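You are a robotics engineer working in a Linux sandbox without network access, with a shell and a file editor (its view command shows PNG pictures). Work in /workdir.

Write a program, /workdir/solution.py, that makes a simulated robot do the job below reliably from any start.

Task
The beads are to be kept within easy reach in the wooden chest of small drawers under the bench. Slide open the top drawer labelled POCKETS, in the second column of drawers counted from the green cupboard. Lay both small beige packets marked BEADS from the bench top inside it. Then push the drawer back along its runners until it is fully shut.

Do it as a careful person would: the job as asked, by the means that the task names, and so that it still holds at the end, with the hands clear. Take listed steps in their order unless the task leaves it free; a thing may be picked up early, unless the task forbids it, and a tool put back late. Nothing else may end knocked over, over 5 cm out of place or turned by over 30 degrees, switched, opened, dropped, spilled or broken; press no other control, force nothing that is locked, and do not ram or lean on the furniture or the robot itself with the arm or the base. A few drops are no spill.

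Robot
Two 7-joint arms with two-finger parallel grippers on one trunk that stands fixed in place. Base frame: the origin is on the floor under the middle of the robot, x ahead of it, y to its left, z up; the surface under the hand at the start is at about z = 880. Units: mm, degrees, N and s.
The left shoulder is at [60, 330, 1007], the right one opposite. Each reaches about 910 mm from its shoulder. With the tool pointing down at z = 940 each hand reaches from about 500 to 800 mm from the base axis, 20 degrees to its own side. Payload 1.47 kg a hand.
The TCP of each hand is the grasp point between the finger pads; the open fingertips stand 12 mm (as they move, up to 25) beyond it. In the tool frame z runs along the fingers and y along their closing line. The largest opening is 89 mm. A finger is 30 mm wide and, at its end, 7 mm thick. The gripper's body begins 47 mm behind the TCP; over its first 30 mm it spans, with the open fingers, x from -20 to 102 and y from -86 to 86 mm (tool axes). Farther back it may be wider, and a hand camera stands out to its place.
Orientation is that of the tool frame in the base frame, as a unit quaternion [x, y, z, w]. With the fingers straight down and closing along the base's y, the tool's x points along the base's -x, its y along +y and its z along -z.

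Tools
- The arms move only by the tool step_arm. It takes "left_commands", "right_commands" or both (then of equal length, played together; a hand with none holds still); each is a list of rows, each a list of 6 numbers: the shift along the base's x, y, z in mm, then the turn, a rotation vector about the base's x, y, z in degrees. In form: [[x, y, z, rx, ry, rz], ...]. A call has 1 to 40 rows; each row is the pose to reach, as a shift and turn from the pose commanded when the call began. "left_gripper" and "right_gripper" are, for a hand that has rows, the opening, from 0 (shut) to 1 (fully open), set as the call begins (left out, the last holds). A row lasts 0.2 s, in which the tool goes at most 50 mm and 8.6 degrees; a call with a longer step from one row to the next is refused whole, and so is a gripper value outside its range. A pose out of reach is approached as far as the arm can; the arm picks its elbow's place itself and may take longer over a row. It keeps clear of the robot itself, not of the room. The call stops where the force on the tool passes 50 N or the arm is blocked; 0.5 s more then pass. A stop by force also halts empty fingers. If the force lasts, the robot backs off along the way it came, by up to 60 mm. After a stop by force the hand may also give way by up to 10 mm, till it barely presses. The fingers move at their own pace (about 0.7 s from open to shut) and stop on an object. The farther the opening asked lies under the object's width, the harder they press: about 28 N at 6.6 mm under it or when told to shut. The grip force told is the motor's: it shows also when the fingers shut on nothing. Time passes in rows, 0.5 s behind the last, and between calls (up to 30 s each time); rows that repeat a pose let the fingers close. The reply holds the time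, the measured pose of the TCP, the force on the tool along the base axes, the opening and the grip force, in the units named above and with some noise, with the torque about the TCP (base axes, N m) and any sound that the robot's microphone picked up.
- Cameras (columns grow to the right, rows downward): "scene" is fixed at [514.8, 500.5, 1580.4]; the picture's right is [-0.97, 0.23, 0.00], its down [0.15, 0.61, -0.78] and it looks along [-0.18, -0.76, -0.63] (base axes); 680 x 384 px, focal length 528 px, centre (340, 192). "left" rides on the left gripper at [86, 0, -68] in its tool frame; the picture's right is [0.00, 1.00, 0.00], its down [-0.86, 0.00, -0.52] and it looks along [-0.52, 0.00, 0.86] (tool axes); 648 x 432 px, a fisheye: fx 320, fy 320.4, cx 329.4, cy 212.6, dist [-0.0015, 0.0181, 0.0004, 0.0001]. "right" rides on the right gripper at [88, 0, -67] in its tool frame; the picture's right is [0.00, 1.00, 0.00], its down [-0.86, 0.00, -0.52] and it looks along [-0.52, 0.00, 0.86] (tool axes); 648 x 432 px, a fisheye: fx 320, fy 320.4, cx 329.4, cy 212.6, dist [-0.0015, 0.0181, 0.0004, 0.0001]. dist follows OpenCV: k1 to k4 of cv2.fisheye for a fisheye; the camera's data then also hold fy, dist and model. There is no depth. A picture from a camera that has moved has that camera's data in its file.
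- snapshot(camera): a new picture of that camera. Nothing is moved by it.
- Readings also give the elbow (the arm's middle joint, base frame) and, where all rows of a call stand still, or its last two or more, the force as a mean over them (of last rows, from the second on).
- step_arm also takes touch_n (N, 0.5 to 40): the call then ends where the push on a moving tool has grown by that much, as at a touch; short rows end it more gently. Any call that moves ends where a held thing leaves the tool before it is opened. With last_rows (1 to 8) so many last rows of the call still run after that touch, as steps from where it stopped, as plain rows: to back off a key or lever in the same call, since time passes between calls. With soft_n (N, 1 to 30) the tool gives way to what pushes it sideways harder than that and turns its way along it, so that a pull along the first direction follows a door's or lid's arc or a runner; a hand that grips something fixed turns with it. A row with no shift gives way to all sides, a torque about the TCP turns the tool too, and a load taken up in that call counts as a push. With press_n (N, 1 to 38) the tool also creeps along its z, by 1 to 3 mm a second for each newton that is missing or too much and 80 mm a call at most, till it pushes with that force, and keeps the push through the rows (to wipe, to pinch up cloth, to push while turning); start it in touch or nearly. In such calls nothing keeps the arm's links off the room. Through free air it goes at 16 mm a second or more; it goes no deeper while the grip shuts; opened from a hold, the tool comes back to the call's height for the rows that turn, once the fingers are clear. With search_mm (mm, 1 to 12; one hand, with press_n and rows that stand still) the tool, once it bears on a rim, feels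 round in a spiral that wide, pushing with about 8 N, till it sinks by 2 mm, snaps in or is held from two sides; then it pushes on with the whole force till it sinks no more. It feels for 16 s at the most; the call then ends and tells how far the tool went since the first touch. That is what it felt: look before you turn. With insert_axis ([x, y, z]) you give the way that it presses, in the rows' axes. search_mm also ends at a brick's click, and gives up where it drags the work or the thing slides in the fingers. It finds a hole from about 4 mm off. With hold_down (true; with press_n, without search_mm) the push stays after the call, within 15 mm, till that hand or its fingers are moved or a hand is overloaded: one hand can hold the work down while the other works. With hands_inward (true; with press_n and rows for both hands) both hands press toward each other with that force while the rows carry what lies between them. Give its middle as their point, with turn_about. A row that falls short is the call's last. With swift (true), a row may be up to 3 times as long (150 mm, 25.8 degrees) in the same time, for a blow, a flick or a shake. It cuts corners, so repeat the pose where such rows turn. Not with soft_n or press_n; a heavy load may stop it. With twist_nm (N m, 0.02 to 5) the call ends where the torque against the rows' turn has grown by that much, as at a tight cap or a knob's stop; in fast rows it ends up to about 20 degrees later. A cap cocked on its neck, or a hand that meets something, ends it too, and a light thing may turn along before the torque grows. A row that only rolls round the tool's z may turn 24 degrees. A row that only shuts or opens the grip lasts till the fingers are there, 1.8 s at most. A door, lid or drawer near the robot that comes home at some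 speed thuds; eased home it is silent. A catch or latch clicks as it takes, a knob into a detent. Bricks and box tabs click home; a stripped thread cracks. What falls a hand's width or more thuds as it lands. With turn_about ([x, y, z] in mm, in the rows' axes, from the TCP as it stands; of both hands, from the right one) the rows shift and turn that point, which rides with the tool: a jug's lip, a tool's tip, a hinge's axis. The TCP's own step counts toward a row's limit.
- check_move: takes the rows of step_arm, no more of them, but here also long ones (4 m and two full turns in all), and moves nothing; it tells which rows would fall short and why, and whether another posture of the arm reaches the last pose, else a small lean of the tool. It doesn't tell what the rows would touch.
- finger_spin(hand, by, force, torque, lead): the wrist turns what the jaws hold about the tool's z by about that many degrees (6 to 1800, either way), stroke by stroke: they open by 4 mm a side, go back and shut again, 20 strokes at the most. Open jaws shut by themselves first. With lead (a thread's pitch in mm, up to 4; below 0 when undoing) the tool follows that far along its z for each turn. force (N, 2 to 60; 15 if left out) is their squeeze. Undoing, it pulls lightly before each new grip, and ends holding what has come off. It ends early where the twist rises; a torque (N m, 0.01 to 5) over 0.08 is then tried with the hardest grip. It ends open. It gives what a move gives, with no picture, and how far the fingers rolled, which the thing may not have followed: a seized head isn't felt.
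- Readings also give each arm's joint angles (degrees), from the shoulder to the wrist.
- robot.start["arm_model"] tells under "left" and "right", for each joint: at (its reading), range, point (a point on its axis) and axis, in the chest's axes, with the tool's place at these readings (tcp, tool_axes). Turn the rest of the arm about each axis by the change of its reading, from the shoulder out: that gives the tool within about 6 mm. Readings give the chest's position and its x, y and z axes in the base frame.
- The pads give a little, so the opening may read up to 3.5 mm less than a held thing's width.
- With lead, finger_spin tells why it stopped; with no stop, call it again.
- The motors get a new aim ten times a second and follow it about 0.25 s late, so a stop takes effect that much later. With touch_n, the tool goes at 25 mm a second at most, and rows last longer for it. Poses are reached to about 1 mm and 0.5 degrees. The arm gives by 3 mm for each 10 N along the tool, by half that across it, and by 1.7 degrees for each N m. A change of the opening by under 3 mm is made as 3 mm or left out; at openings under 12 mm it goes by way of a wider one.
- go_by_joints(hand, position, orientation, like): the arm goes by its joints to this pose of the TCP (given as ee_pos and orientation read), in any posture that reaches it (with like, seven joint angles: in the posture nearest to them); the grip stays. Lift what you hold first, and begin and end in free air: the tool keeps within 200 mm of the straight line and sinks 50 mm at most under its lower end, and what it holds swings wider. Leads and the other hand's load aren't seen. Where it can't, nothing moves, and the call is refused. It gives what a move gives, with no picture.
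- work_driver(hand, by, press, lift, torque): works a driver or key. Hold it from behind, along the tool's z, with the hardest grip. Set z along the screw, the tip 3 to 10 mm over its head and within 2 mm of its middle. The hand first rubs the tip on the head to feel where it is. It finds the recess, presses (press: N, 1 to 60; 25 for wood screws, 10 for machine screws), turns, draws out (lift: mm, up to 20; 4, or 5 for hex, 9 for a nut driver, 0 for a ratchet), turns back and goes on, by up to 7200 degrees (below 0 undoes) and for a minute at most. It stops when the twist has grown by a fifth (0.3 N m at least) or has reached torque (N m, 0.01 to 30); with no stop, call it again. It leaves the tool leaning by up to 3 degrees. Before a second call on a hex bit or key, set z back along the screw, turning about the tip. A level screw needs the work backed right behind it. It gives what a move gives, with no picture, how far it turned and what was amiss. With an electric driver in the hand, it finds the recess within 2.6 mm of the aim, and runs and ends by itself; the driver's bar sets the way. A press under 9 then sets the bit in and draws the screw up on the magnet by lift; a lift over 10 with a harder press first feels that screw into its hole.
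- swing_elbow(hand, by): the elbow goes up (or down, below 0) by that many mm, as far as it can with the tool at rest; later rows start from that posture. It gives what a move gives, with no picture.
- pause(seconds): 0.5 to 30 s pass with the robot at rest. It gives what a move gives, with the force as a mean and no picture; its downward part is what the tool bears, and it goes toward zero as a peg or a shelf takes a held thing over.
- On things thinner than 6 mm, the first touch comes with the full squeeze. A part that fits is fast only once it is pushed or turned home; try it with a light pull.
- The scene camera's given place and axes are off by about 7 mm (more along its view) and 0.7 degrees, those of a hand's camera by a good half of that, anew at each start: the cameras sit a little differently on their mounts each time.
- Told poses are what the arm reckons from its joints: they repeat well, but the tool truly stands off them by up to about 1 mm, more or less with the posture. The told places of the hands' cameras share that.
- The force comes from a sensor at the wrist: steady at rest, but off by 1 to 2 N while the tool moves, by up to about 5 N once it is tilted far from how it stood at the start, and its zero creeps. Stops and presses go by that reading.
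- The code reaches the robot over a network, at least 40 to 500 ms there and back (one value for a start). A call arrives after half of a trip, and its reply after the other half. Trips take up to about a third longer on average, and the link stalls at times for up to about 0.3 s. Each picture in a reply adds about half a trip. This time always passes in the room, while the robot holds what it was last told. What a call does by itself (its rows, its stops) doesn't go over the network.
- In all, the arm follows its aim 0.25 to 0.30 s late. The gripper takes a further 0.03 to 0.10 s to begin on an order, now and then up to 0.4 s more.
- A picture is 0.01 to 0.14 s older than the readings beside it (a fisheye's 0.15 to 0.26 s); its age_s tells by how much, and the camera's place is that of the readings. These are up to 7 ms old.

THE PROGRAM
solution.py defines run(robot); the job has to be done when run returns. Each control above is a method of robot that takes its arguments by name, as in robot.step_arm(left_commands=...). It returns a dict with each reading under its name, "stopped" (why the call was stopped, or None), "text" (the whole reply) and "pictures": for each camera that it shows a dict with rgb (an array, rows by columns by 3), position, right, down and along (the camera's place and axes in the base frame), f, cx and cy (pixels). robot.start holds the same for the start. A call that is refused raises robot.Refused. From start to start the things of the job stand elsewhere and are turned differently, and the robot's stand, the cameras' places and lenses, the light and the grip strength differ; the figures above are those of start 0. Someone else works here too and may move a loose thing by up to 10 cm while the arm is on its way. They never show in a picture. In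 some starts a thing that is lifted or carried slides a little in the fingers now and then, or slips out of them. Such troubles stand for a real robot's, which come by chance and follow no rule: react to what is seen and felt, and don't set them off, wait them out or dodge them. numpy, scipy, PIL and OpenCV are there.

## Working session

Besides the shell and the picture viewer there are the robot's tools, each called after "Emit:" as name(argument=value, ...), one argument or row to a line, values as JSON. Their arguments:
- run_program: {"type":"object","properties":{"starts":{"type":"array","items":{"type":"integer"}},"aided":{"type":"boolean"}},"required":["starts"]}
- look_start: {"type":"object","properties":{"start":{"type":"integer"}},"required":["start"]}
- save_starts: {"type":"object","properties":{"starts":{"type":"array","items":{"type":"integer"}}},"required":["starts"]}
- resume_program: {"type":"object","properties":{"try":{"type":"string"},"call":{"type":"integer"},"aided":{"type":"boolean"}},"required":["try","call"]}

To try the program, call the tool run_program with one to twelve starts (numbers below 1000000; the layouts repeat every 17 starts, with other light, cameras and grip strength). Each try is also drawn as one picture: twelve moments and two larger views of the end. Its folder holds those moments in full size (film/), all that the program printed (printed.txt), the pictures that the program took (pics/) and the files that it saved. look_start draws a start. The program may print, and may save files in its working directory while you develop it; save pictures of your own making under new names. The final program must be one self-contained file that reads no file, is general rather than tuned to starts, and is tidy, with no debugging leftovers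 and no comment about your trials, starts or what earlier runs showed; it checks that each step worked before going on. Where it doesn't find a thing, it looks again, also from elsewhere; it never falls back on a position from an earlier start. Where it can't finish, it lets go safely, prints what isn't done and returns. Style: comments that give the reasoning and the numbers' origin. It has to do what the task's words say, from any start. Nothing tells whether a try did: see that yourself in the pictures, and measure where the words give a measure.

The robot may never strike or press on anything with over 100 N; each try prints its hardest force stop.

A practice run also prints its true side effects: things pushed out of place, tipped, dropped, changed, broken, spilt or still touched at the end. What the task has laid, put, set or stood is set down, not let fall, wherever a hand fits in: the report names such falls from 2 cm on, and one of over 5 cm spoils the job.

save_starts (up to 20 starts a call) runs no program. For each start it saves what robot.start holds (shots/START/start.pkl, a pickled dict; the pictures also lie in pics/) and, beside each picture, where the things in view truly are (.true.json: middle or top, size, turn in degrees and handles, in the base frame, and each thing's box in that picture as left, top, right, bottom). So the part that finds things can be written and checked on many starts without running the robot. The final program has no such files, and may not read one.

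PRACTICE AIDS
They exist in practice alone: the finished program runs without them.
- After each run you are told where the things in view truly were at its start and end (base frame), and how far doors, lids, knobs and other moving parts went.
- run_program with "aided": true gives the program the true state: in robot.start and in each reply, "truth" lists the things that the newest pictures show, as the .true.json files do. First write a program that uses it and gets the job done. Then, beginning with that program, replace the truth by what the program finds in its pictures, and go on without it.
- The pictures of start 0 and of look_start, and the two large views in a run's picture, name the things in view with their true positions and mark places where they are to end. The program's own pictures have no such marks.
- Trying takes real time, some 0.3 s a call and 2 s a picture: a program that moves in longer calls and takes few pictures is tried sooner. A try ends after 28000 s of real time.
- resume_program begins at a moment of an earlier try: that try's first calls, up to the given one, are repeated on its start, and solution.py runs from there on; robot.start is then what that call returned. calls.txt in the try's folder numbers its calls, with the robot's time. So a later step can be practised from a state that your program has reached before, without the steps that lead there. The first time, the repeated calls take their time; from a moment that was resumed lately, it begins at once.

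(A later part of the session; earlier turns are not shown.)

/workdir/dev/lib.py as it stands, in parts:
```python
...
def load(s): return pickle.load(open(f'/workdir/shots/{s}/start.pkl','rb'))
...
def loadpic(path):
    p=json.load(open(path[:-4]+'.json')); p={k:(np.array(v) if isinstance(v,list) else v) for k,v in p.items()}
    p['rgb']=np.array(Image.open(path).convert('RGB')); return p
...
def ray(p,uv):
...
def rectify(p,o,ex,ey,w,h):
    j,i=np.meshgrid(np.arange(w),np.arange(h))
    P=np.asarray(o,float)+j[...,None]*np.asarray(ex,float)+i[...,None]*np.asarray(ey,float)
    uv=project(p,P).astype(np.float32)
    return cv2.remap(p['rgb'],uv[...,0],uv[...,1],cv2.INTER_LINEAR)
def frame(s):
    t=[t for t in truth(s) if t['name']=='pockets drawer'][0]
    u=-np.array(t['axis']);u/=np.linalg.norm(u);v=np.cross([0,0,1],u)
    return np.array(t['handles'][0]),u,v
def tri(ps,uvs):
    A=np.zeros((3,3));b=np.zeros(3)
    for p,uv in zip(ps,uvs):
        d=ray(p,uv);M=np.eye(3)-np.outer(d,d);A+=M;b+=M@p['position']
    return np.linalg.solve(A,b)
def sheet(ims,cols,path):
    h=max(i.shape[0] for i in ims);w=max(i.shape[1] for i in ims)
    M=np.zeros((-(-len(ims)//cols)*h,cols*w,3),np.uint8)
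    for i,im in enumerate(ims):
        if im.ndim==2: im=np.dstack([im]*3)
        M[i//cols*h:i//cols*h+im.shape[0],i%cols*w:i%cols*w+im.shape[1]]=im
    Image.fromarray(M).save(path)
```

View /workdir/m.png

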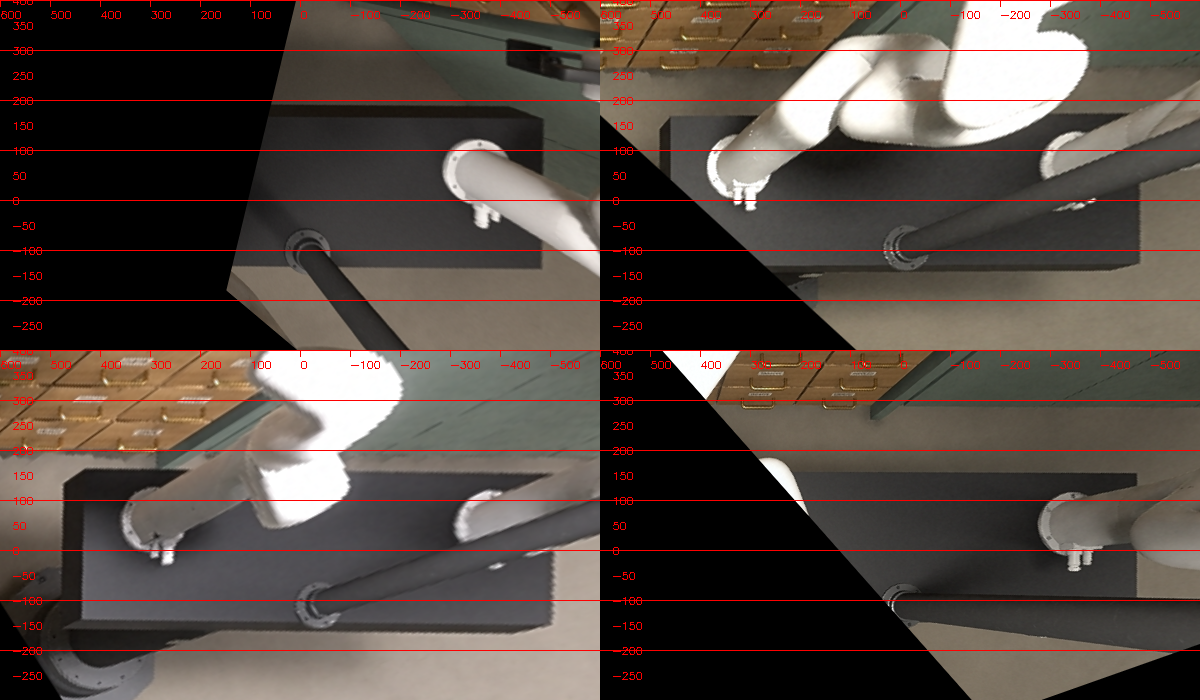

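```bash
cd /workdir/dev; cat > kin.py <<'E'
import numpy as np
from scipy.spatial.transform import Rotation as Rot
def rodr(a,t):
    K=np.array([[0,-a[2],a[1]],[a[2],0,-a[0]],[-a[1],a[0],0]]);return np.eye(3)+np.sin(t)*K+(1-np.cos(t))*K@K
class Arm:
    def __init__(s,start,hand):
        m=start['arm_model'][hand];c=np.array(start['chest position'])
        s.at=np.array(m['at']);s.lo,s.hi=np.array(m['range']).T
        s.pt=np.array(m['point'])+c;s.ax=np.array(m['axis']);s.ax/=np.linalg.norm(s.ax,axis=1)[:,None]
        s.tcp=np.array(m['tcp'])+c;s.R=np.array(m['tool_axes']).T
    def fk(s,q):
        R=np.eye(3);t=np.zeros(3);P=[];A=[]
        for i in range(7):
            P.append(R@s.pt[i]+t);A.append(R@s.ax[i])
            r=rodr(s.ax[i],np.radians(q[i]-s.at[i]));t=t+R@(s.pt[i]-r@s.pt[i]);R=R@r
        return R@s.tcp+t,R@s.R,np.array(P),np.array(A)
    def ik(s,q,p,R,n=40):
        q=np.array(q,float)
        for _ in range(n):
            x,Q,P,A=s.fk(q)
            e=np.r_[(p-x)/300,Rot.from_matrix(R@Q.T).as_rotvec()]
            if np.linalg.norm(e)<1e-3:break
            J=np.vstack([np.cross(A,x-P).T/300,A.T])
            d=J.T@np.linalg.solve(J@J.T+1e-3*np.eye(6),e);d*=min(1,.3/np.abs(d).max())
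            q=np.clip(q+np.degrees(d),s.lo+2,s.hi-2)
        return q,np.linalg.norm(e)
def handle_R(u,tilt,side,swing=0):
    t=np.radians(tilt);v=np.cross([0,0,1],u)
    z=np.cos(t)*u-np.sin(t)*np.array([0,0,1]);x=side*v
    R=np.c_[x,np.cross(z,x),z]
    return rodr(R[:,1]*np.sign(R[2,1]),np.radians(swing))@R
E
cat > a.py <<'E'
from lib import *
from kin import *
np.set_printoptions(precision=0,suppress=True,linewidth=200)
for s in [15,1,6,0,12,13]:
    d=load(s);H,u,v=frame(s)
    for hand in ['left','right']:
      for side in [1,-1]:
        a=Arm(d,hand);q=a.at.copy();x,R0,_,_=a.fk(q)
        R1=handle_R(u,30,side);p1=H-100*u+[0,0,50]
        rv=Rot.from_matrix(R1@R0.T).as_rotvec();w=0
        for t in np.linspace(0,1,20):
            q,e=a.ik(q,x+(p1-x)*t,Rot.from_rotvec(rv*t).as_matrix()@R0);w=max(w,e)
        out=[]
        q,e=a.ik(q,H,R1);out.append((q,e))
        for D in np.linspace(0,270,10):
            q,e=a.ik(q,H-D*u,handle_R(u,30+min(25,D/6),side))
        out.append((q,e))
        print(s,hand,side,'%.2f'%w,*['%s %.2f'%o for o in out],a.fk(q)[2][[3,4]].ravel())
E
python3 a.py
```

```text
15 left 1 0.00 [  82.   38.  -43.  135. -140.   32.  -78.] 0.00 [ 131.   -2.  -69.  167.  -98.   32. -114.] 0.00 [  90.  290. 1300.  155.  150.  985.]
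15 left -1 0.00 [  59.   29.  -22.  138. -138.   42.   88.] 0.00 [ 76.  -1. -14. 167. -98.  31.  66.] 0.00 [  84.  286. 1300.  156.  149.  985.]
15 right 1 0.00 [  35.   49.   25.  105. -112.   62.   51.] 0.00 [ 38.  36.  44. 125. -82.  58.  51.] 0.00 [ 198. -177. 1222.  147.   71.  979.]
15 right -1 0.00 [  66.   46.  -11.  104.  -98.   42. -124.] 0.00 [  72.   27.    7.  126.  -67.   41. -134.] 0.00 [ 109. -158. 1245.  143.   66.  976.]
1 left 1 0.00 [-108.  -71.  130.  144.    7.  -59.  150.] 0.00 [-65. -34. 128. 179.  11. -42. 152.] 0.28 [  17.  141. 1233.  138.  245.  920.]
1 left -1 0.14 [-82. -78. 117. 134. 173.  31. 173.] 0.12 [-40. -37. 109. 165. 173.   8. 173.] 0.01 [ -55.  170. 1230.  156.  144.  950.]
1 right 1 0.00 [ 49.  63.  14.  74. -99.  54.  36.] 0.00 [ 51.  46.  31. 101. -75.  58.  37.] 0.00 [ 191. -125. 1178.  186.  159.  972.]
1 right -1 0.00 [  56.   62.    3.   74.  -91.   49. -143.] 0.00 [  59.   43.   21.  101.  -69.   52. -144.] 0.00 [ 166. -118. 1188.  185.  157.  971.]
6 left 1 0.00 [  53.   39.  -30.  123. -155.   32.  -81.] 0.00 [  85.    7.  -50.  160. -130.   20. -105.] 0.00 [ 105.  265. 1294.  259.  189.  987.]
6 left -1 0.00 [-111.  -66.  135.  133.   12.  -48.  -40.] 0.00 [-74. -31. 131. 174.  16. -33. -40.] 0.00 [  49.  146. 1241.  158.  227.  917.]
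6 right 1 0.00 [ 47.  60.   5.  78. -99.  45.  39.] 0.00 [ 49.  39.  22. 110. -75.  47.  36.] 0.00 [ 188. -149. 1206.  235.  108.  971.]
6 right -1 0.00 [  50.   60.    1.   77.  -96.   43. -141.] 0.00 [  53.   38.   18.  110.  -73.   45. -144.] 0.00 [ 178. -145. 1208.  235.  107.  971.]
0 left 1 0.00 [  46.   71.    2.   54. -152.    5. -118.] 0.00 [  49.   31.   -1.  116. -151.    3. -116.] 0.00 [ 189.  183. 1231.  358.   -1.  984.]
0 left -1 0.00 [  50.   74.    5.   71.   18.  -27. -107.] 0.00 [  47.   33.   11.  137.   26.  -27. -108.] 0.00 [ 190.  174. 1225.  237.   41.  904.]
0 right 1 0.85 [-104.  -83.  119.   95.  173.  -26.  173.] 0.41 [-89. -58. 133. 100. 173. -43. 173.] 0.49 [  93.  -63. 1134.  346.   83.  940.]
0 right -1 0.00 [-91. -79. 120. 131.  23.   3. 170.] 0.00 [-59. -53. 116. 138.  28.  29. 173.] 0.00 [ -28.  -92. 1163.  236.  -33.  940.]
12 left 1 0.00 [  56.   61.    1.   73. -142.   17. -121.] 0.00 [  65.   26.   -4.  126. -128.   10. -127.] 0.00 [ 139.  172. 1247.  257.  -23.  980.]
12 left -1 0.00 [ 79.  72. -27.  85.  14. -28. -68.] 0.00 [ 96.  33. -25. 143.  12. -24. -69.] 0.00 [  62.  130. 1227.  167.   39.  904.]
12 right 1 0.58 [-87. -79. 119. 122. 173. -16. 173.] 0.51 [-68. -53. 127. 120. 173. -40. 173.] 0.67 [   5.  -80. 1159.  239.   58.  936.]
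12 right -1 0.00 [-78. -75. 127. 150.  42.  -5. 162.] 0.00 [-31. -56. 110. 153.  43.  35. 173.] 0.00 [-132. -158. 1155.  130.  -69.  940.]
13 left 1 0.01 [  47.  107.  -93.   67.  -14.  -66. -171.] 0.00 [  61.  113.  -93.  120.  -33.  -93. -173.] 0.36 [235. 118. 892. 485. 358. 949.]
13 left -1 0.53 [  77.  108.  -84.   93.  168.   64. -170.] 0.00 [  95.  112.  -83.  141.  145.  101. -173.] 0.00 [ 88.  58. 890. 378. 249. 940.]
13 right 1 0.00 [ 46.  92. -20.  22. -42.  73.  16.] 0.00 [ 68.  80. -32.  35.  -2.  75.  15.] 0.03 [ 197.  -66. 1013.  390.  222.  957.]
13 right -1 0.00 [  47.   91.  -27.   24.  -36.   71. -164.] 0.00 [  64.   88.  -33.   19.   -1.   83. -166.] 0.04 [216. -79. 974. 391. 226. 956.]
```

```bash
cd /workdir; cat > dev/head.py <<'E'
import numpy as np, pickle
from scipy.spatial.transform import Rotation as Rot
np.set_printoptions(precision=1,suppress=True,linewidth=200)
Z=np.array([0,0,1.])
def handle_R(u,tilt,side):
    t=np.radians(tilt);v=np.cross(Z,u)
    z=np.cos(t)*u-np.sin(t)*Z;x=side*v
    return np.c_[x,np.cross(z,x),z]
def down_R(xdir):
    x=np.array(xdir,float);x/=np.linalg.norm(x);return np.c_[x,np.cross(-Z,x),-Z]
class B:
    def __init__(s,robot):
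        s.r=robot;s.last=robot.start
        s.cmd={h:s.pose(h) for h in ('left','right')}
    def pose(s,h): return np.array(s.last[h+'_ee_pos']),Rot.from_quat(s.last[h+'_orientation']).as_matrix()
    def rows(s,h,p,R,step=40,ang=7):
        p0,R0=s.cmd[h];rv=Rot.from_matrix(R@R0.T).as_rotvec(degrees=True)
        n=int(max(1,np.ceil(np.linalg.norm(p-p0)/step),np.ceil(np.linalg.norm(rv)/ang)))
        return [list(np.r_[p-p0,rv]*(i+1)/n) for i in range(n)]
    def move(s,h,p,R=None,step=40,ang=7,grip=None,hold=0,**k):
        p=np.array(p,float);R=s.cmd[h][1] if R is None else R
        rows=s.rows(h,p,R,step,ang);rows+=[rows[-1]]*hold
        if grip is not None:k[h+'_gripper']=grip
        s.last=s.r.step_arm(**{h+'_commands':rows},**k);s.cmd[h]=(p,R) if not s.last['stopped'] else s.pose(h)
        s.show(h);return s.last
    def show(s,h):
        L=s.last;print('%.1f'%L['clock'],h,L[h+'_ee_pos'],L[h+'_joint angles'],'F',L[h+'_force'],'w',L[h+'_width'],L[h+'_grasp_force'],L['stopped'],list(L.get('pictures',{})))
    def joints(s,h,p,R,like=None):
        k={} if like is None else {'like':list(map(float,like))}
        s.last=s.r.go_by_joints(hand=h,position=list(map(float,p)),orientation=list(Rot.from_matrix(R).as_quat()),**k);s.cmd[h]=(np.array(p,float),R);s.show(h)
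def drawer(robot):
    t=[t for t in robot.start['truth'] if t['name']=='pockets drawer'][0]
    u=-np.array(t['axis'],float);u/=np.linalg.norm(u)
    return np.array(t['handles'][0],float),u,np.cross(Z,u)
E
cat dev/head.py > solution.py; cat >> solution.py <<'E'
def run(robot):
    b=B(robot);H,u,v=drawer(robot)
    R=handle_R(u,30,1)
    c=robot.check_move(right_commands=[b.rows('right',H-120*u+60*Z,R)[-1]]);print(c)
    r=b.move('left',[330,430,1100],grip=1);print(r['text'],r.keys())
    r=robot.snapshot(camera='right');print(r['text'],r.keys())
    b.move('right',H-160*u+150*Z,R,grip=0.45)
    b.move('right',H-70*R[:,2],R)
    b.move('right',H,R,step=10,touch_n=8)
    robot.snapshot(camera='left');robot.snapshot(camera='scene')
    r=b.move('right',H,R,grip=0,hold=3);print(r['text'])
    for D in (20,50,100,150,200,250,280):
        r=b.move('right',H-D*u,handle_R(u,30+min(25,max(0,D-50)/6),1),step=10,ang=2)
    print(r['text'])
    robot.snapshot(camera='left');robot.snapshot(camera='scene')
    b.move('left',[400,260,1100],down_R(-u))
    robot.snapshot(camera='left')
    print(robot.pause(seconds=0.5)['text'])
E
```

```text
(no output)
```

Emit:
run_program(
  starts=[2],
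  aided=true,
)

```text
start 2: the program ran to its end; ended at 29 s after 21 calls; force stops 0; side effects: notions drawer21 is still touched; picture: runs/002_start2/film.png
truly, at the start (base frame, mm): pockets drawer middle [755.0, 169.0, 732.0], slid to 0.0 (shut 0.0, open 328.0); sealed beads packet middle [584.0, 237.0, 889.0], turned 31.0 degrees; sealed beads packet middle [648.0, 83.0, 889.0], turned -14.0 degrees; heat press power key middle [750.0, 20.0, 967.0], slid to -0.0 (shut 0.0, open 3.0); transfer film middle [640.0, 540.0, 880.0], turned -90.0 degrees; transfer film middle [640.0, 640.0, 880.0], turned -90.0 degrees
truly, at the end (base frame, mm): pockets drawer middle [484.0, 169.0, 732.0], slid to 271.6 (shut 0.0, open 328.0); sealed beads packet middle [584.0, 237.0, 889.0], turned 31.0 degrees; pockets drawer inside top [543.0, 169.0, 699.0], turned -90.0 degrees; sealed beads packet middle [648.0, 83.0, 889.0], turned -14.0 degrees; transfer film middle [640.0, 540.0, 880.0], turned -90.0 degrees
truly, parts that move: pockets drawer slides from 0 (shut) to 328 (open) mm: 0 at the start, 0 to 271.6 on the way, 271.6 at the end; heat press power key slides from 0 (shut) to 3 (open) mm: -0 at the start, -0 to -0 on the way, -0 at the end; collars drawer slides from 0 (shut) to 328 (open) mm: 0 at the start, 0 to 0 on the way, 0 at the end; wax drawer slides from 0 (shut) to 328 (open) mm: 0 at the start, 0 to 0 on the way, 0 at the end; hooks drawer slides from 0 (shut) to 328 (open) mm: 0 at the start, 0 to 0 on the way, 0 at the end; polish drawer slides from 0 (shut) to 328 (open) mm: 0 at the start, 0 to 0 on the way, 0 at the end; chalk drawer slides from 0 (shut) to 328 (open) mm: 0 at the start, 0 to 0 on the way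, 0 at the end; heat press heat dial turns from 0 (shut) to 120 (open) degrees: 60 at the start, 60 to 60 on the way, 60 at the end
es: [[1.0, 0.0, 0.0], [0.0, 1.0, 0.0], [0.0, 0.0, 1.0]]
14.9 right [544.7, 168.9, 743.2] [44.6, 54.7, 15.8, 89.5, -104.6, 55.1, 43.7] F [4.9, 3.9, 1.3] w 9.6 23.2 None []
16.3 right [515.1, 168.8, 743.1] [46.5, 52.5, 16.4, 93.8, -103.9, 57.4, 46.2] F [4.5, 4.1, 1.4] w 9.6 22.9 None []
18.1 right [465.2, 168.8, 743.8] [45.2, 47.9, 20.5, 99.3, -96.2, 55.0, 42.5] F [4.3, 3.2, 1.2] w 9.6 23.1 None []
19.8 right [416.4, 168.8, 744.6] [43.6, 44.4, 24.6, 103.6, -88.1, 52.8, 38.6] F [5.6, 3.3, 1.0] w 9.6 22.7 None []
21.6 right [367.2, 169.1, 745.6] [41.5, 41.6, 29.1, 107.2, -79.4, 50.6, 34.3] F [6.0, 3.0, -0.3] w 9.6 22.8 None []
23.4 right [317.2, 168.9, 745.6] [44.8, 39.6, 30.8, 111.0, -78.3, 52.7, 38.9] F [5.8, 1.9, 0.2] w 9.6 23.0 None []
24.8 right [287.7, 168.9, 745.7] [45.7, 39.3, 33.4, 112.6, -78.1, 55.2, 41.7] F [6.3, 1.9, 0.1] w 9.6 23.8 None []
clock: 24.8
left_ee_pos: [329.6, 430.0, 1099.7]
left_orientation: [0.001, 1.0, 0.0, 0.0]
left_force: [0.3, 0.0, -0.3]
left_torque: [0.0, 0.04, 0.0]
left_width: 88.9
left_grasp_force: 0.1
left_joint angles: [-55.2, -40.7, 22.3, 126.7, 14.3, 91.8, 142.4]
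left_elbow: [-11.9, 192.0, 1261.0]
right_ee_pos: [287.7, 168.9, 745.7]
right_orientation: [0.672, 0.676, 0.213, 0.217]
right_force: [6.3, 1.9, 0.1]
right_torque: [-0.19, -0.1, 0.33]
right_width: 9.6
right_grasp_force: 23.8
right_joint angles: [45.7, 39.3, 33.4, 112.6, -78.1, 55.2, 41.7]
right_elbow: [193.0, -152.9, 1205.9]
right joints allow a turn about the tool's z of: [130.0, -210.0]
chest position: [0.2, 0.2, 1007.0]
chest axes: [[1.0, 0.0, -0.0002], [0.0, 1.0, -0.0001], [0.0002, 0.0001, 1.0]]
27.6 left [399.8, 259.8, 1099.5] [-51.5, -39.3, 42.5, 117.8, 25.3, 93.1, 165.1] F [0.2, 0.2, -0.3] w 88.9 0.0 None []
clock: 29.2
left_ee_pos: [399.7, 260.1, 1099.5]
left_orientation: [0.001, 1.0, 0.0, 0.0]
left_force: [0.3, 0.2, -0.2]
left_mean force: [0.27, 0.04, -0.21]
left_torque: [-0.03, 0.04, 0.0]
left_width: 88.9
left_grasp_force: 0.0
left_joint angles: [-51.5, -39.4, 42.4, 117.9, 25.4, 93.1, 165.0]
left_elbow: [-9.0, 186.2, 1258.0]
right_ee_pos: [287.0, 168.9, 745.5]
right_orientation: [0.671, 0.676, 0.213, 0.216]
right_force: [5.7, 1.5, 0.8]
right_mean force: [5.73, 1.54, 0.59]
right_torque: [-0.28, -0.1, 0.3]
right_width: 9.6
right_grasp_force: 22.3
right_joint angles: [45.7, 39.3, 33.4, 112.6, -78.0, 55.2, 41.7]
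right_elbow: [193.0, -152.9, 1205.9]
chest position: [0.1, 0.1, 1007.0]
chest axes: [[1.0, 0.0, -0.0001], [0.0, 1.0, -0.0001], [0.0001, 0.0001, 1.0]]
```

```bash
cd /workdir/runs/002_start2; ls . pics film; grep -v '^\(left_\|right_\|chest\|clock\)' printed.txt | cut -c1-900 | head -30; head -5 calls.txt; cd ../../dev; python3 -c "
from lib import *
import glob
fs=sorted(glob.glob('/workdir/runs/002_start2/pics/*.png'));print(fs)
sheet([loadpic(f)['rgb'] for f in fs][-6:],3,'/workdir/m.png')"
```

```text
.:
calls.txt
film
film.png
pics
printed.txt
solution.py

film:
00_0s.png
01_6s.png
02_6s.png
03_11s.png
04_12s.png
05_12s.png
06_18s.png
07_18s.png
08_23s.png
09_25s.png
10_25s.png
11_29s.png

pics:
000_left.json
000_left.png
000_right.json
000_right.png
000_scene.json
000_scene.png
003_right.json
003_right.png
009_left.json
009_left.png
010_scene.json
010_scene.png
021_left.json
021_left.png
022_scene.json
022_scene.png
024_left.json
024_left.png
{'stopped': None, 'text': 'every row is in reach', 'every row is in reach': '', 'truth': [{'name': 'pockets drawer', 'centre': [755.0, 169.0, 732.0], 'handles': [[560.0, 169.0, 743.0], [560.0, 169.0, 743.0]], 'moves': 'slides', 'axis': [-1.0, 0.0, 0.0], 'now': 0.0, 'shut_open': [0.0, 328.0]}, {'name': 'sealed beads packet', 'centre': [584.0, 237.0, 889.0], 'size': [80.0, 50.0, 18.0], 'yaw': 31.0, 'tilt': 0, 'foot_top_z': [880.0, 898.0]}, {'name': 'sealed beads packet', 'centre': [648.0, 83.0, 889.0], 'size': [80.0, 50.0, 18.0], 'yaw': -14.0, 'tilt': 0, 'foot_top_z': [880.0, 898.0]}, {'name': 'heat press power key', 'centre': [750.0, 20.0, 967.0], 'handles': [[750.0, 20.0, 970.0]], 'moves': 'slides', 'axis': [0.0, 0.0, -1.0], 'now': -0.0, 'shut_open': [0.0, 3.0]}, {'name': 'transfer film', 'centre': [640.0, 540.0, 880.0], 'size':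 [90.0, 90.0, 0.0], 'yaw': -90.0, 'tilt': 0, 'foot_top_z': [
1.3 left [329.2, 429.9, 1099.6] [-55.2, -40.8, 22.1, 126.8, 14.4, 91.8, 142.3] F [0.3, -0.3, 0.2] w 88.9 0.2 None []
left joints allow a turn about the tool's z of: [360.0, -100.0]
taken dict_keys(['stopped', 'text', 'taken', 'truth', 'pictures'])
5.7 right [399.6, 169.0, 893.4] [48.6, 27.3, 26.6, 111.1, -88.0, 65.9, 39.3] F [-1.7, 0.1, 1.4] w 40.0 0.0 None []
7.5 right [499.6, 168.9, 777.8] [46.1, 47.0, 18.4, 98.1, -101.8, 58.8, 45.0] F [-1.9, -0.3, 1.1] w 40.0 0.1 None []
11.4 right [556.3, 168.9, 743.6] [44.0, 55.7, 15.5, 87.7, -105.2, 54.4, 43.3] F [-2.8, -0.7, 1.3] w 40.0 0.1 stopped in row 7 (right hand): the force on the tool changed by as much as was asked; the commanded pose now lies on the row's line, as far along as the tool got []
13.7 right [559.7, 169.0, 743.2] [43.6, 56.0, 15.6, 87.1, -104.6, 53.9, 42.0] F [-4.2, -2.3, 1.2] w 9.6 23.2 None []
right joints allow a turn about the tool's z of: [170.0, -220.0]
14.9 right [544.7, 168.9, 743.2] [44.6, 54.7, 15.8, 89.5, -104.6, 55.1, 43.7] F [4.9, 3.9, 1.3] w 9.6 23.2 None []
16.3 right [515.1, 168.8, 743.1] [46.5, 52.5, 16.4, 93.8, -103.9, 57.4, 46.2] F [4.5, 4.1, 1.4] w 9.6 22.9 None []
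18.1 right [465.2, 168.8, 743.8] [45.2, 47.9, 20.5, 99.3, -96.2, 55.0, 42.5] F [4.3, 3.2, 1.2] w 9.6 23.1 None []
19.8 right [416.4, 168.8, 744.6] [43.6, 44.4, 24.6, 103.6, -88.1, 52.8, 38.6] F [5.6, 3.3, 1.0] w 9.6 22.7 None []
21.6 right [367.2, 169.1, 745.6] [41.5, 41.6, 29.1, 107.2, -79.4, 50.6, 34.3] F [6.0, 3.0, -0.3] w 9.6 22.8 None []
23.4 right [317.2, 168.9, 745.6] [44.8, 39.6, 30.8, 111.0, -78.3, 52.7, 38.9] F [5.8, 1.9, 0.2] w 9.6 23.0 None []
24.8 right [287.7, 168.9, 745.7] [45.7, 39.3, 33.4, 112.6, -78.1, 55.2, 41.7] F [6.3, 1.9, 0.1] w 9.6 23.8 None []
right joints allow a turn about the tool's z of: [130.0, -210.0]
27.6 left [399.8, 259.8, 1099.5] [-51.5, -39.3, 42.5, 117.8, 25.3, 93.1, 165.1] F [0.2, 0.2, -0.3] w 88.9 0.0 None []
1 0.1 s check_move
2 1.3 s step_arm
3 1.6 s snapshot
4 5.7 s step_arm
5 7.5 s step_arm
['/workdir/runs/002_start2/pics/000_left.png', '/workdir/runs/002_start2/pics/000_right.png', '/workdir/runs/002_start2/pics/000_scene.png', '/workdir/runs/002_start2/pics/003_right.png', '/workdir/runs/002_start2/pics/009_left.png', '/workdir/runs/002_start2/pics/010_scene.png', '/workdir/runs/002_start2/pics/021_left.png', '/workdir/runs/002_start2/pics/022_scene.png', '/workdir/runs/002_start2/pics/024_left.png']
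```

View /workdir/m.png

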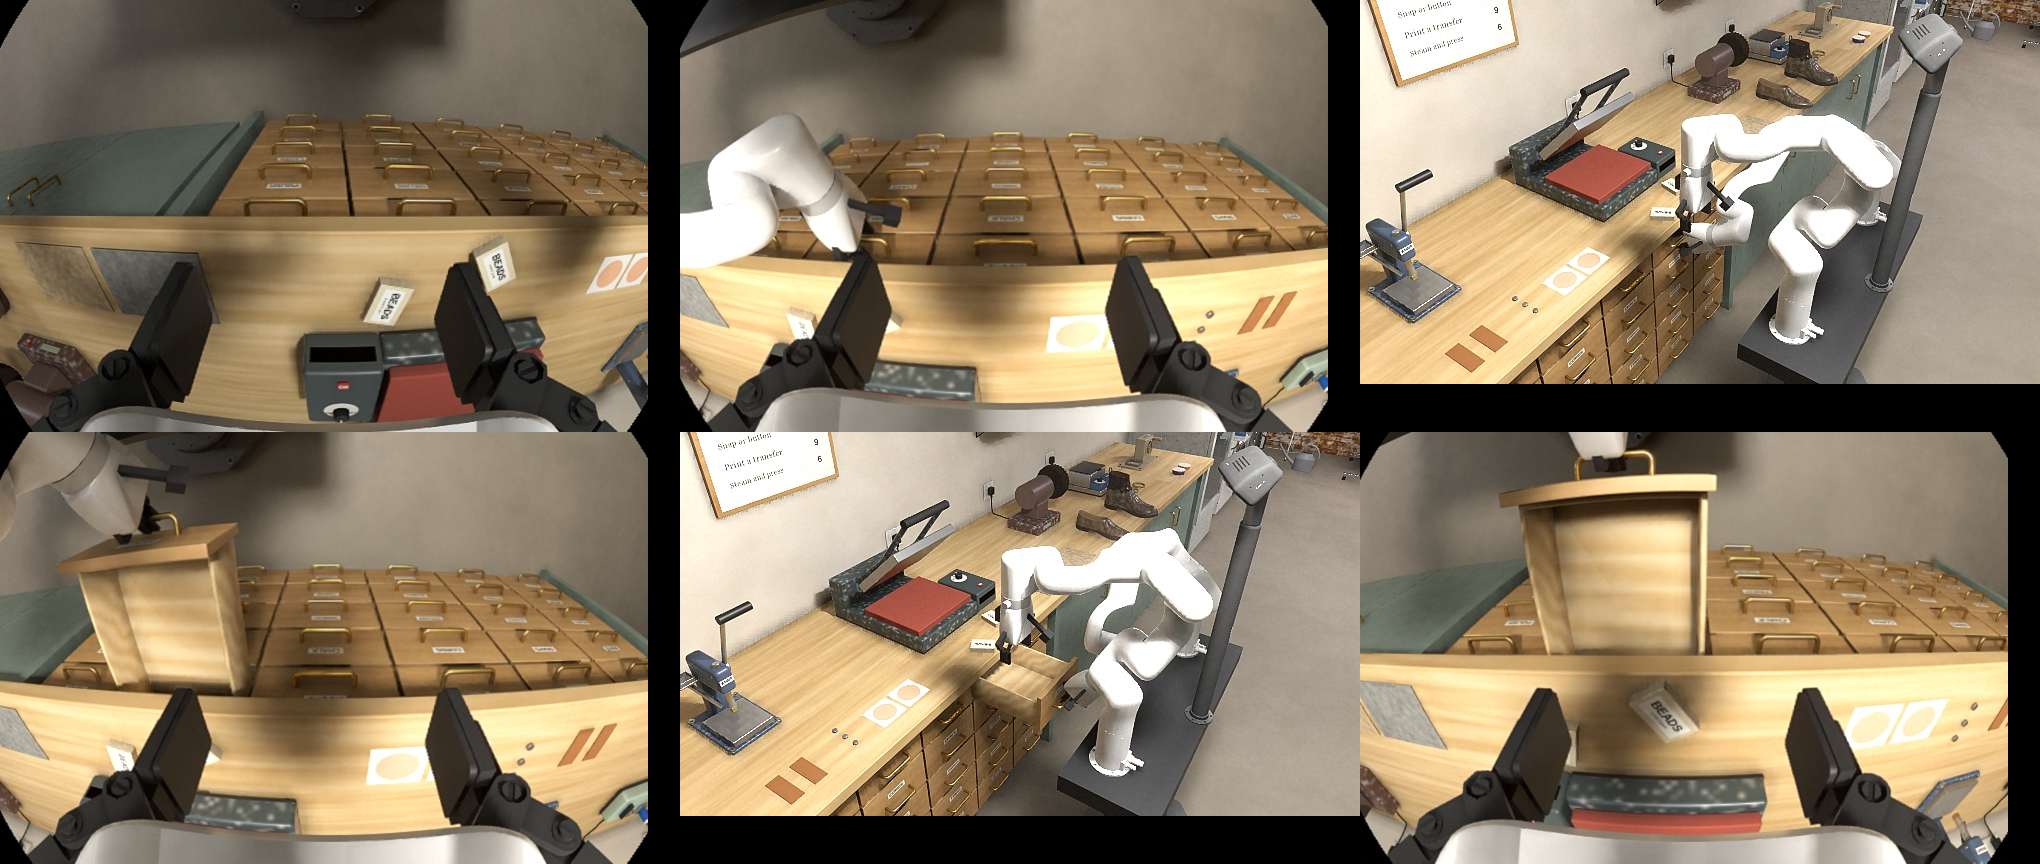

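View /workdir/runs/002_start2/film.png

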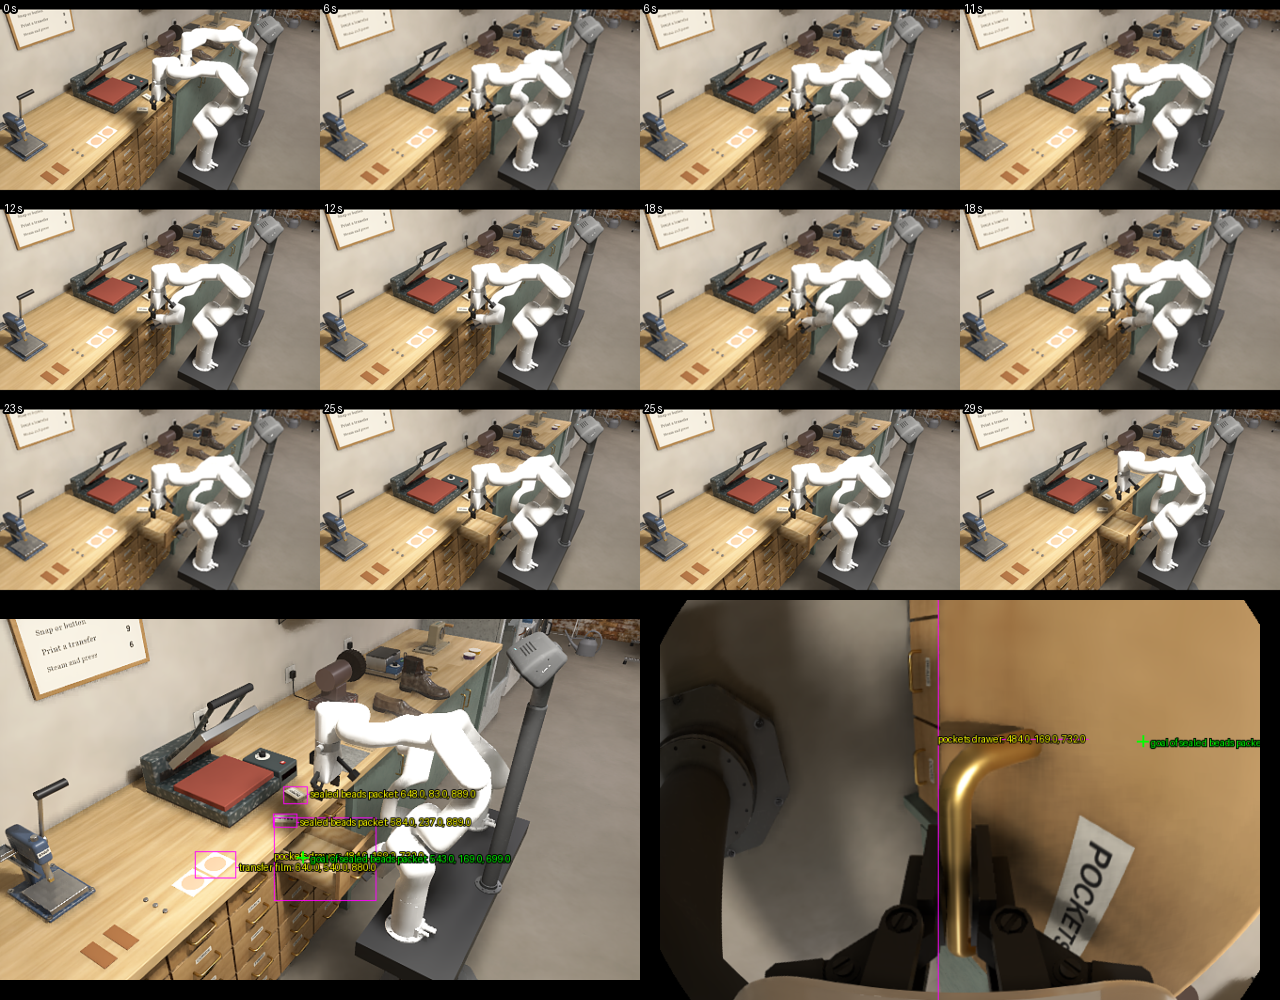

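```bash
cd /workdir/dev; cat > a.py <<'E'
from lib import *
ims=[]
def grid(im,f0,f1,step=40):
    for x in range(0,im.shape[1],step): cv2.line(im,(x,0),(x,im.shape[0]),(255,0,0),1) if x%(step*2)==0 and 0 else cv2.line(im,(x,0),(x,6),(255,0,0));cv2.putText(im,'%d'%f0(x),(x,18),0,.35,(255,0,0))
    for y in range(0,im.shape[0],step): cv2.line(im,(0,y),(8,y),(255,0,0));cv2.putText(im,'%d'%f1(y),(12,y+4),0,.35,(255,0,0))
    return im
for f,(x0,y0) in [('021_left',(40,0)),('024_left',(120,0))]:
    p=loadpic(f'/workdir/runs/002_start2/pics/{f}.png')
    im=cv2.resize(p['rgb'][y0:y0+300,x0:x0+260],None,fx=3,fy=3,interpolation=cv2.INTER_CUBIC)
    ims.append(grid(im,lambda x:x/3+x0,lambda y:y/3+y0,60))
sheet(ims,2,'/workdir/m.png')
E
python3 a.py
```

```text
(no output)
```

View /workdir/m.png

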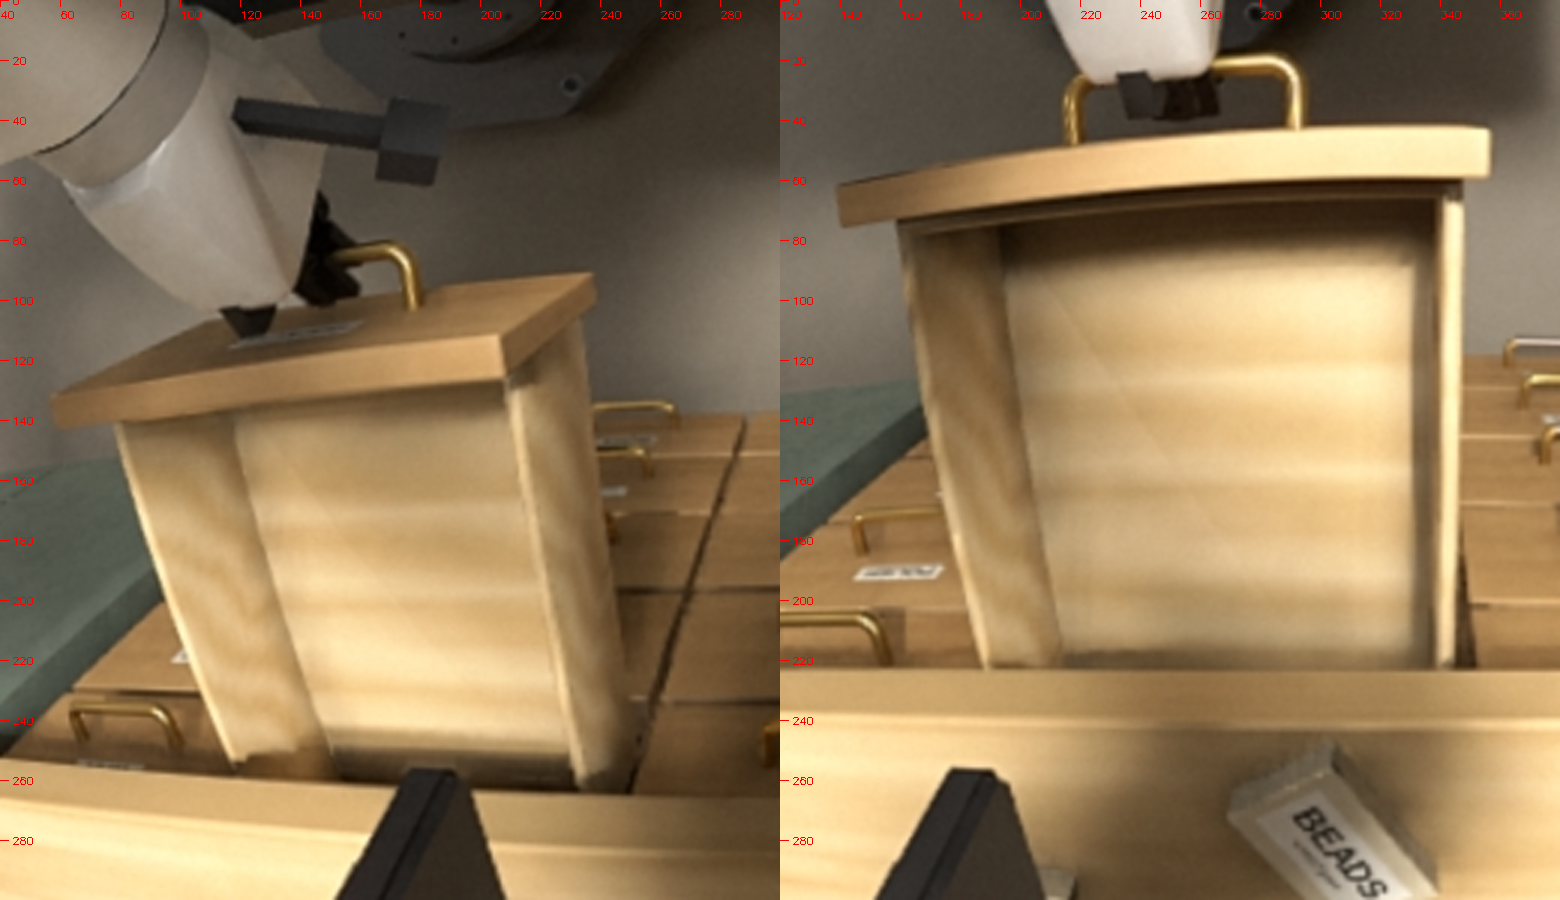

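```bash
cd /workdir/dev; cat > a.py <<'E'
from lib import *
np.set_printoptions(precision=1,suppress=True)
a=loadpic('/workdir/runs/002_start2/pics/021_left.png');b=loadpic('/workdir/runs/002_start2/pics/024_left.png')
def A(x,y): return (x/3+40-.33,y/3-.33)
def B(x,y): return ((x-780)/3+120-.33,y/3-.33)
H=np.array([288.4,169,0])
for n,pa,pb in [('panel top front left',(500,336),(1488,127)),('panel top back left',(503,379),(1490,177)),('panel top front right',(53,396),(838,185)),('panel top back right',(57,428),(842,227)),
 ('leg left',(417,306),(1296,127)),('cam corner',(438,184),None)]:
    if pb: print(n,tri([a,b],[A(*pa),B(*pb)])-H)
def onz(p,uv,z):
    d=ray(p,uv);return p['position']+d*(z-p['position'][2])/d[2]-H
for z in (790,800,810):
    print(z,'left wall in',onz(a,A(535,600),z),onz(b,B(1440,400),z),'out',onz(a,A(548,600),z),onz(b,B(1459,400),z),'right wall out',onz(a,A(170,600),z),onz(b,B(928,400),z))
print('floor right',onz(a,A(275,600),699),onz(b,B(1017,400),699),'floor front',onz(b,B(1200,205),699))
print('inner front wall top',onz(b,B(1300,197),800))
for z in (840,880): print(z,onz(a,A(700,797),z),onz(b,B(1200,671),z),onz(a,A(700,852),z),onz(b,B(1200,729),z))
print('panel bottom left',onz(a,A(593,273),685))
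E
python3 a.py
```

```text
panel top front left [ 29.2 119.1 817.2]
panel top back left [ 46.5 119.6 820.3]
panel top front right [  29.7 -131.8  816. ]
panel top back right [  45.8 -130.7  819.6]
leg left [ 28.9  42.5 732.2]
790 left wall in [161.1 105.5 790. ] [139.1 103.7 790. ] out [161.2 112.  790. ] [139.  111.4 790. ] right wall out [ 157.4 -117.9  790. ] [ 129.7 -120.   790. ]
800 left wall in [155.7 109.6 800. ] [136.  103.4 800. ] out [155.7 116.  800. ] [136.  110.9 800. ] right wall out [ 152.1 -107.9  800. ] [ 126.9 -114.4  800. ]
810 left wall in [150.2 113.7 810. ] [133.  103.1 810. ] out [150.3 119.9 810. ] [133.  110.4 810. ] right wall out [146.7 -97.8 810. ] [ 124.2 -108.8  810. ]
floor right [ 207.9 -116.6  699. ] [ 159.  -116.8  699. ] floor front [ 64.4  -9.  699. ]
inner front wall top [ 54.8  50.7 800. ]
840 [235.4 184.9 840. ] [237.4   4.8 840. ] [269.9 181.1 840. ] [267.1   1.1 840. ]
880 [201.2 194.3 880. ] [211.5  15.4 880. ] [231.5 190.9 880. ] [237.6  12.2 880. ]
panel bottom left [ 28.5 121.  685. ]
```

```bash
cd /workdir; cat dev/head.py > solution.py; cat >> solution.py <<'E'
def run(robot):
    b=B(robot)
    b.move('right',[380,-80,950],down_R([-1,0,0]))
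    z=np.array([0,-1,0.]);x=Z
    RL=np.c_[x,np.cross(z,x),z]
    b.joints('left',[380,190,1100],RL)
    robot.snapshot(camera='left')
    b.move('right',[380,-80,950],down_R([0,-1,0]) if 0 else down_R([0,1,0]))
    robot.snapshot(camera='left')
    b.move('right',[380,-80,950],grip=64/89,hold=4)
    robot.snapshot(camera='left')
    b.move('right',[380,-80,950],grip=50/89,hold=4)
    robot.snapshot(camera='left')
    b.move('right',[380,-80,950],grip=30/89,hold=4)
    robot.snapshot(camera='left')
    b.move('right',[380,-80,950],grip=10/89,hold=4)
    robot.snapshot(camera='left')
E
```

```text
(no output)
```

Emit:
run_program(
  starts=[2],
  aided=true,
)

```text
start 2: the program ran to its end; ended at 22 s after 13 calls; force stops 0; side effects: none; picture: runs/003_start2/film.png
truly, at the start (base frame, mm): pockets drawer middle [755.0, 169.0, 732.0], slid to 0.0 (shut 0.0, open 328.0); sealed beads packet middle [584.0, 237.0, 889.0], turned 31.0 degrees; sealed beads packet middle [648.0, 83.0, 889.0], turned -14.0 degrees; heat press power key middle [750.0, 20.0, 967.0], slid to -0.0 (shut 0.0, open 3.0); transfer film middle [640.0, 540.0, 880.0], turned -90.0 degrees; transfer film middle [640.0, 640.0, 880.0], turned -90.0 degrees
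truly, at the end (base frame, mm): pockets drawer middle [755.0, 169.0, 732.0], slid to 0.0 (shut 0.0, open 328.0); sealed beads packet middle [584.0, 237.0, 889.0], turned 31.0 degrees; sealed beads packet middle [648.0, 83.0, 889.0], turned -14.0 degrees; stiff felt sleeve middle [640.0, -280.0, 882.0], turned -90.0 degrees; heat press power key middle [750.0, 20.0, 967.0], slid to -0.0 (shut 0.0, open 3.0); wax drawer middle [755.0, -92.0, 732.0], slid to 0.0 (shut 0.0, open 328.0)
truly, parts that move: pockets drawer slides from 0 (shut) to 328 (open) mm: 0 at the start, 0 to 0 on the way, 0 at the end; heat press power key slides from 0 (shut) to 3 (open) mm: -0 at the start, -0 to -0 on the way, -0 at the end; wax drawer slides from 0 (shut) to 328 (open) mm: 0 at the start, 0 to 0 on the way, 0 at the end
1.9 right [380.0, -79.9, 950.3] [34.3, -11.0, 3.5, 131.6, 0.8, 59.4, -142.7] F [-0.3, 0.2, 0.2] w 88.9 0.0 None []
8.1 left [379.6, 189.9, 1099.5] [53.2, -45.5, -62.8, 148.3, 55.3, 70.0, -117.1] F [-0.1, -0.2, 0.2] w 88.9 0.1 None []
11.9 right [380.2, -79.7, 949.9] [26.2, -11.1, 11.2, 131.5, 2.6, 59.5, -54.1] F [-0.2, 0.1, 0.0] w 88.9 0.0 None []
14.2 right [380.2, -79.7, 949.9] [26.2, -11.1, 11.2, 131.5, 2.5, 59.5, -54.3] F [-0.4, -0.1, 0.0] w 64.0 0.0 None []
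16.6 right [380.2, -79.7, 949.9] [26.2, -11.1, 11.2, 131.5, 2.5, 59.5, -54.3] F [-0.3, 0.0, 0.1] w 49.9 0.0 None []
19.3 right [380.2, -79.7, 949.9] [26.2, -11.1, 11.2, 131.5, 2.5, 59.5, -54.3] F [-0.3, 0.2, 0.0] w 29.9 0.1 None []
21.6 right [380.2, -79.7, 949.9] [26.2, -11.1, 11.2, 131.5, 2.5, 59.5, -54.3] F [-0.3, 0.2, 0.1] w 9.9 0.1 None []
```

```bash
cd /workdir/dev; cat > a.py <<'E'
from lib import *
import glob
fs=sorted(glob.glob('/workdir/runs/003_start2/pics/*_left.png'))[1:]
ims=[]
for f in fs:
    p=loadpic(f);k=1.5
    im=rectify(p,[380-130,-80,950+260],[1/k,0,0],[0,0,-1/k],int(260*k),int(300*k))
    for x in range(-120,121,20):
        X=int((x+130)*k);cv2.line(im,(X,0),(X,6),(255,0,0));im[::6,X]=(255,0,0)
        if x%40==0:cv2.putText(im,str(x),(X-8,18),0,.35,(255,0,0))
    for z in range(-20,260,20):
        Y=int((260-z)*k);im[Y,::6]=(255,0,0);cv2.putText(im,str(z),(0,Y+4),0,.35,(255,0,0))
    ims.append(im)
sheet(ims,3,'/workdir/m.png')
E
python3 a.py
```

```text
(no output)
```

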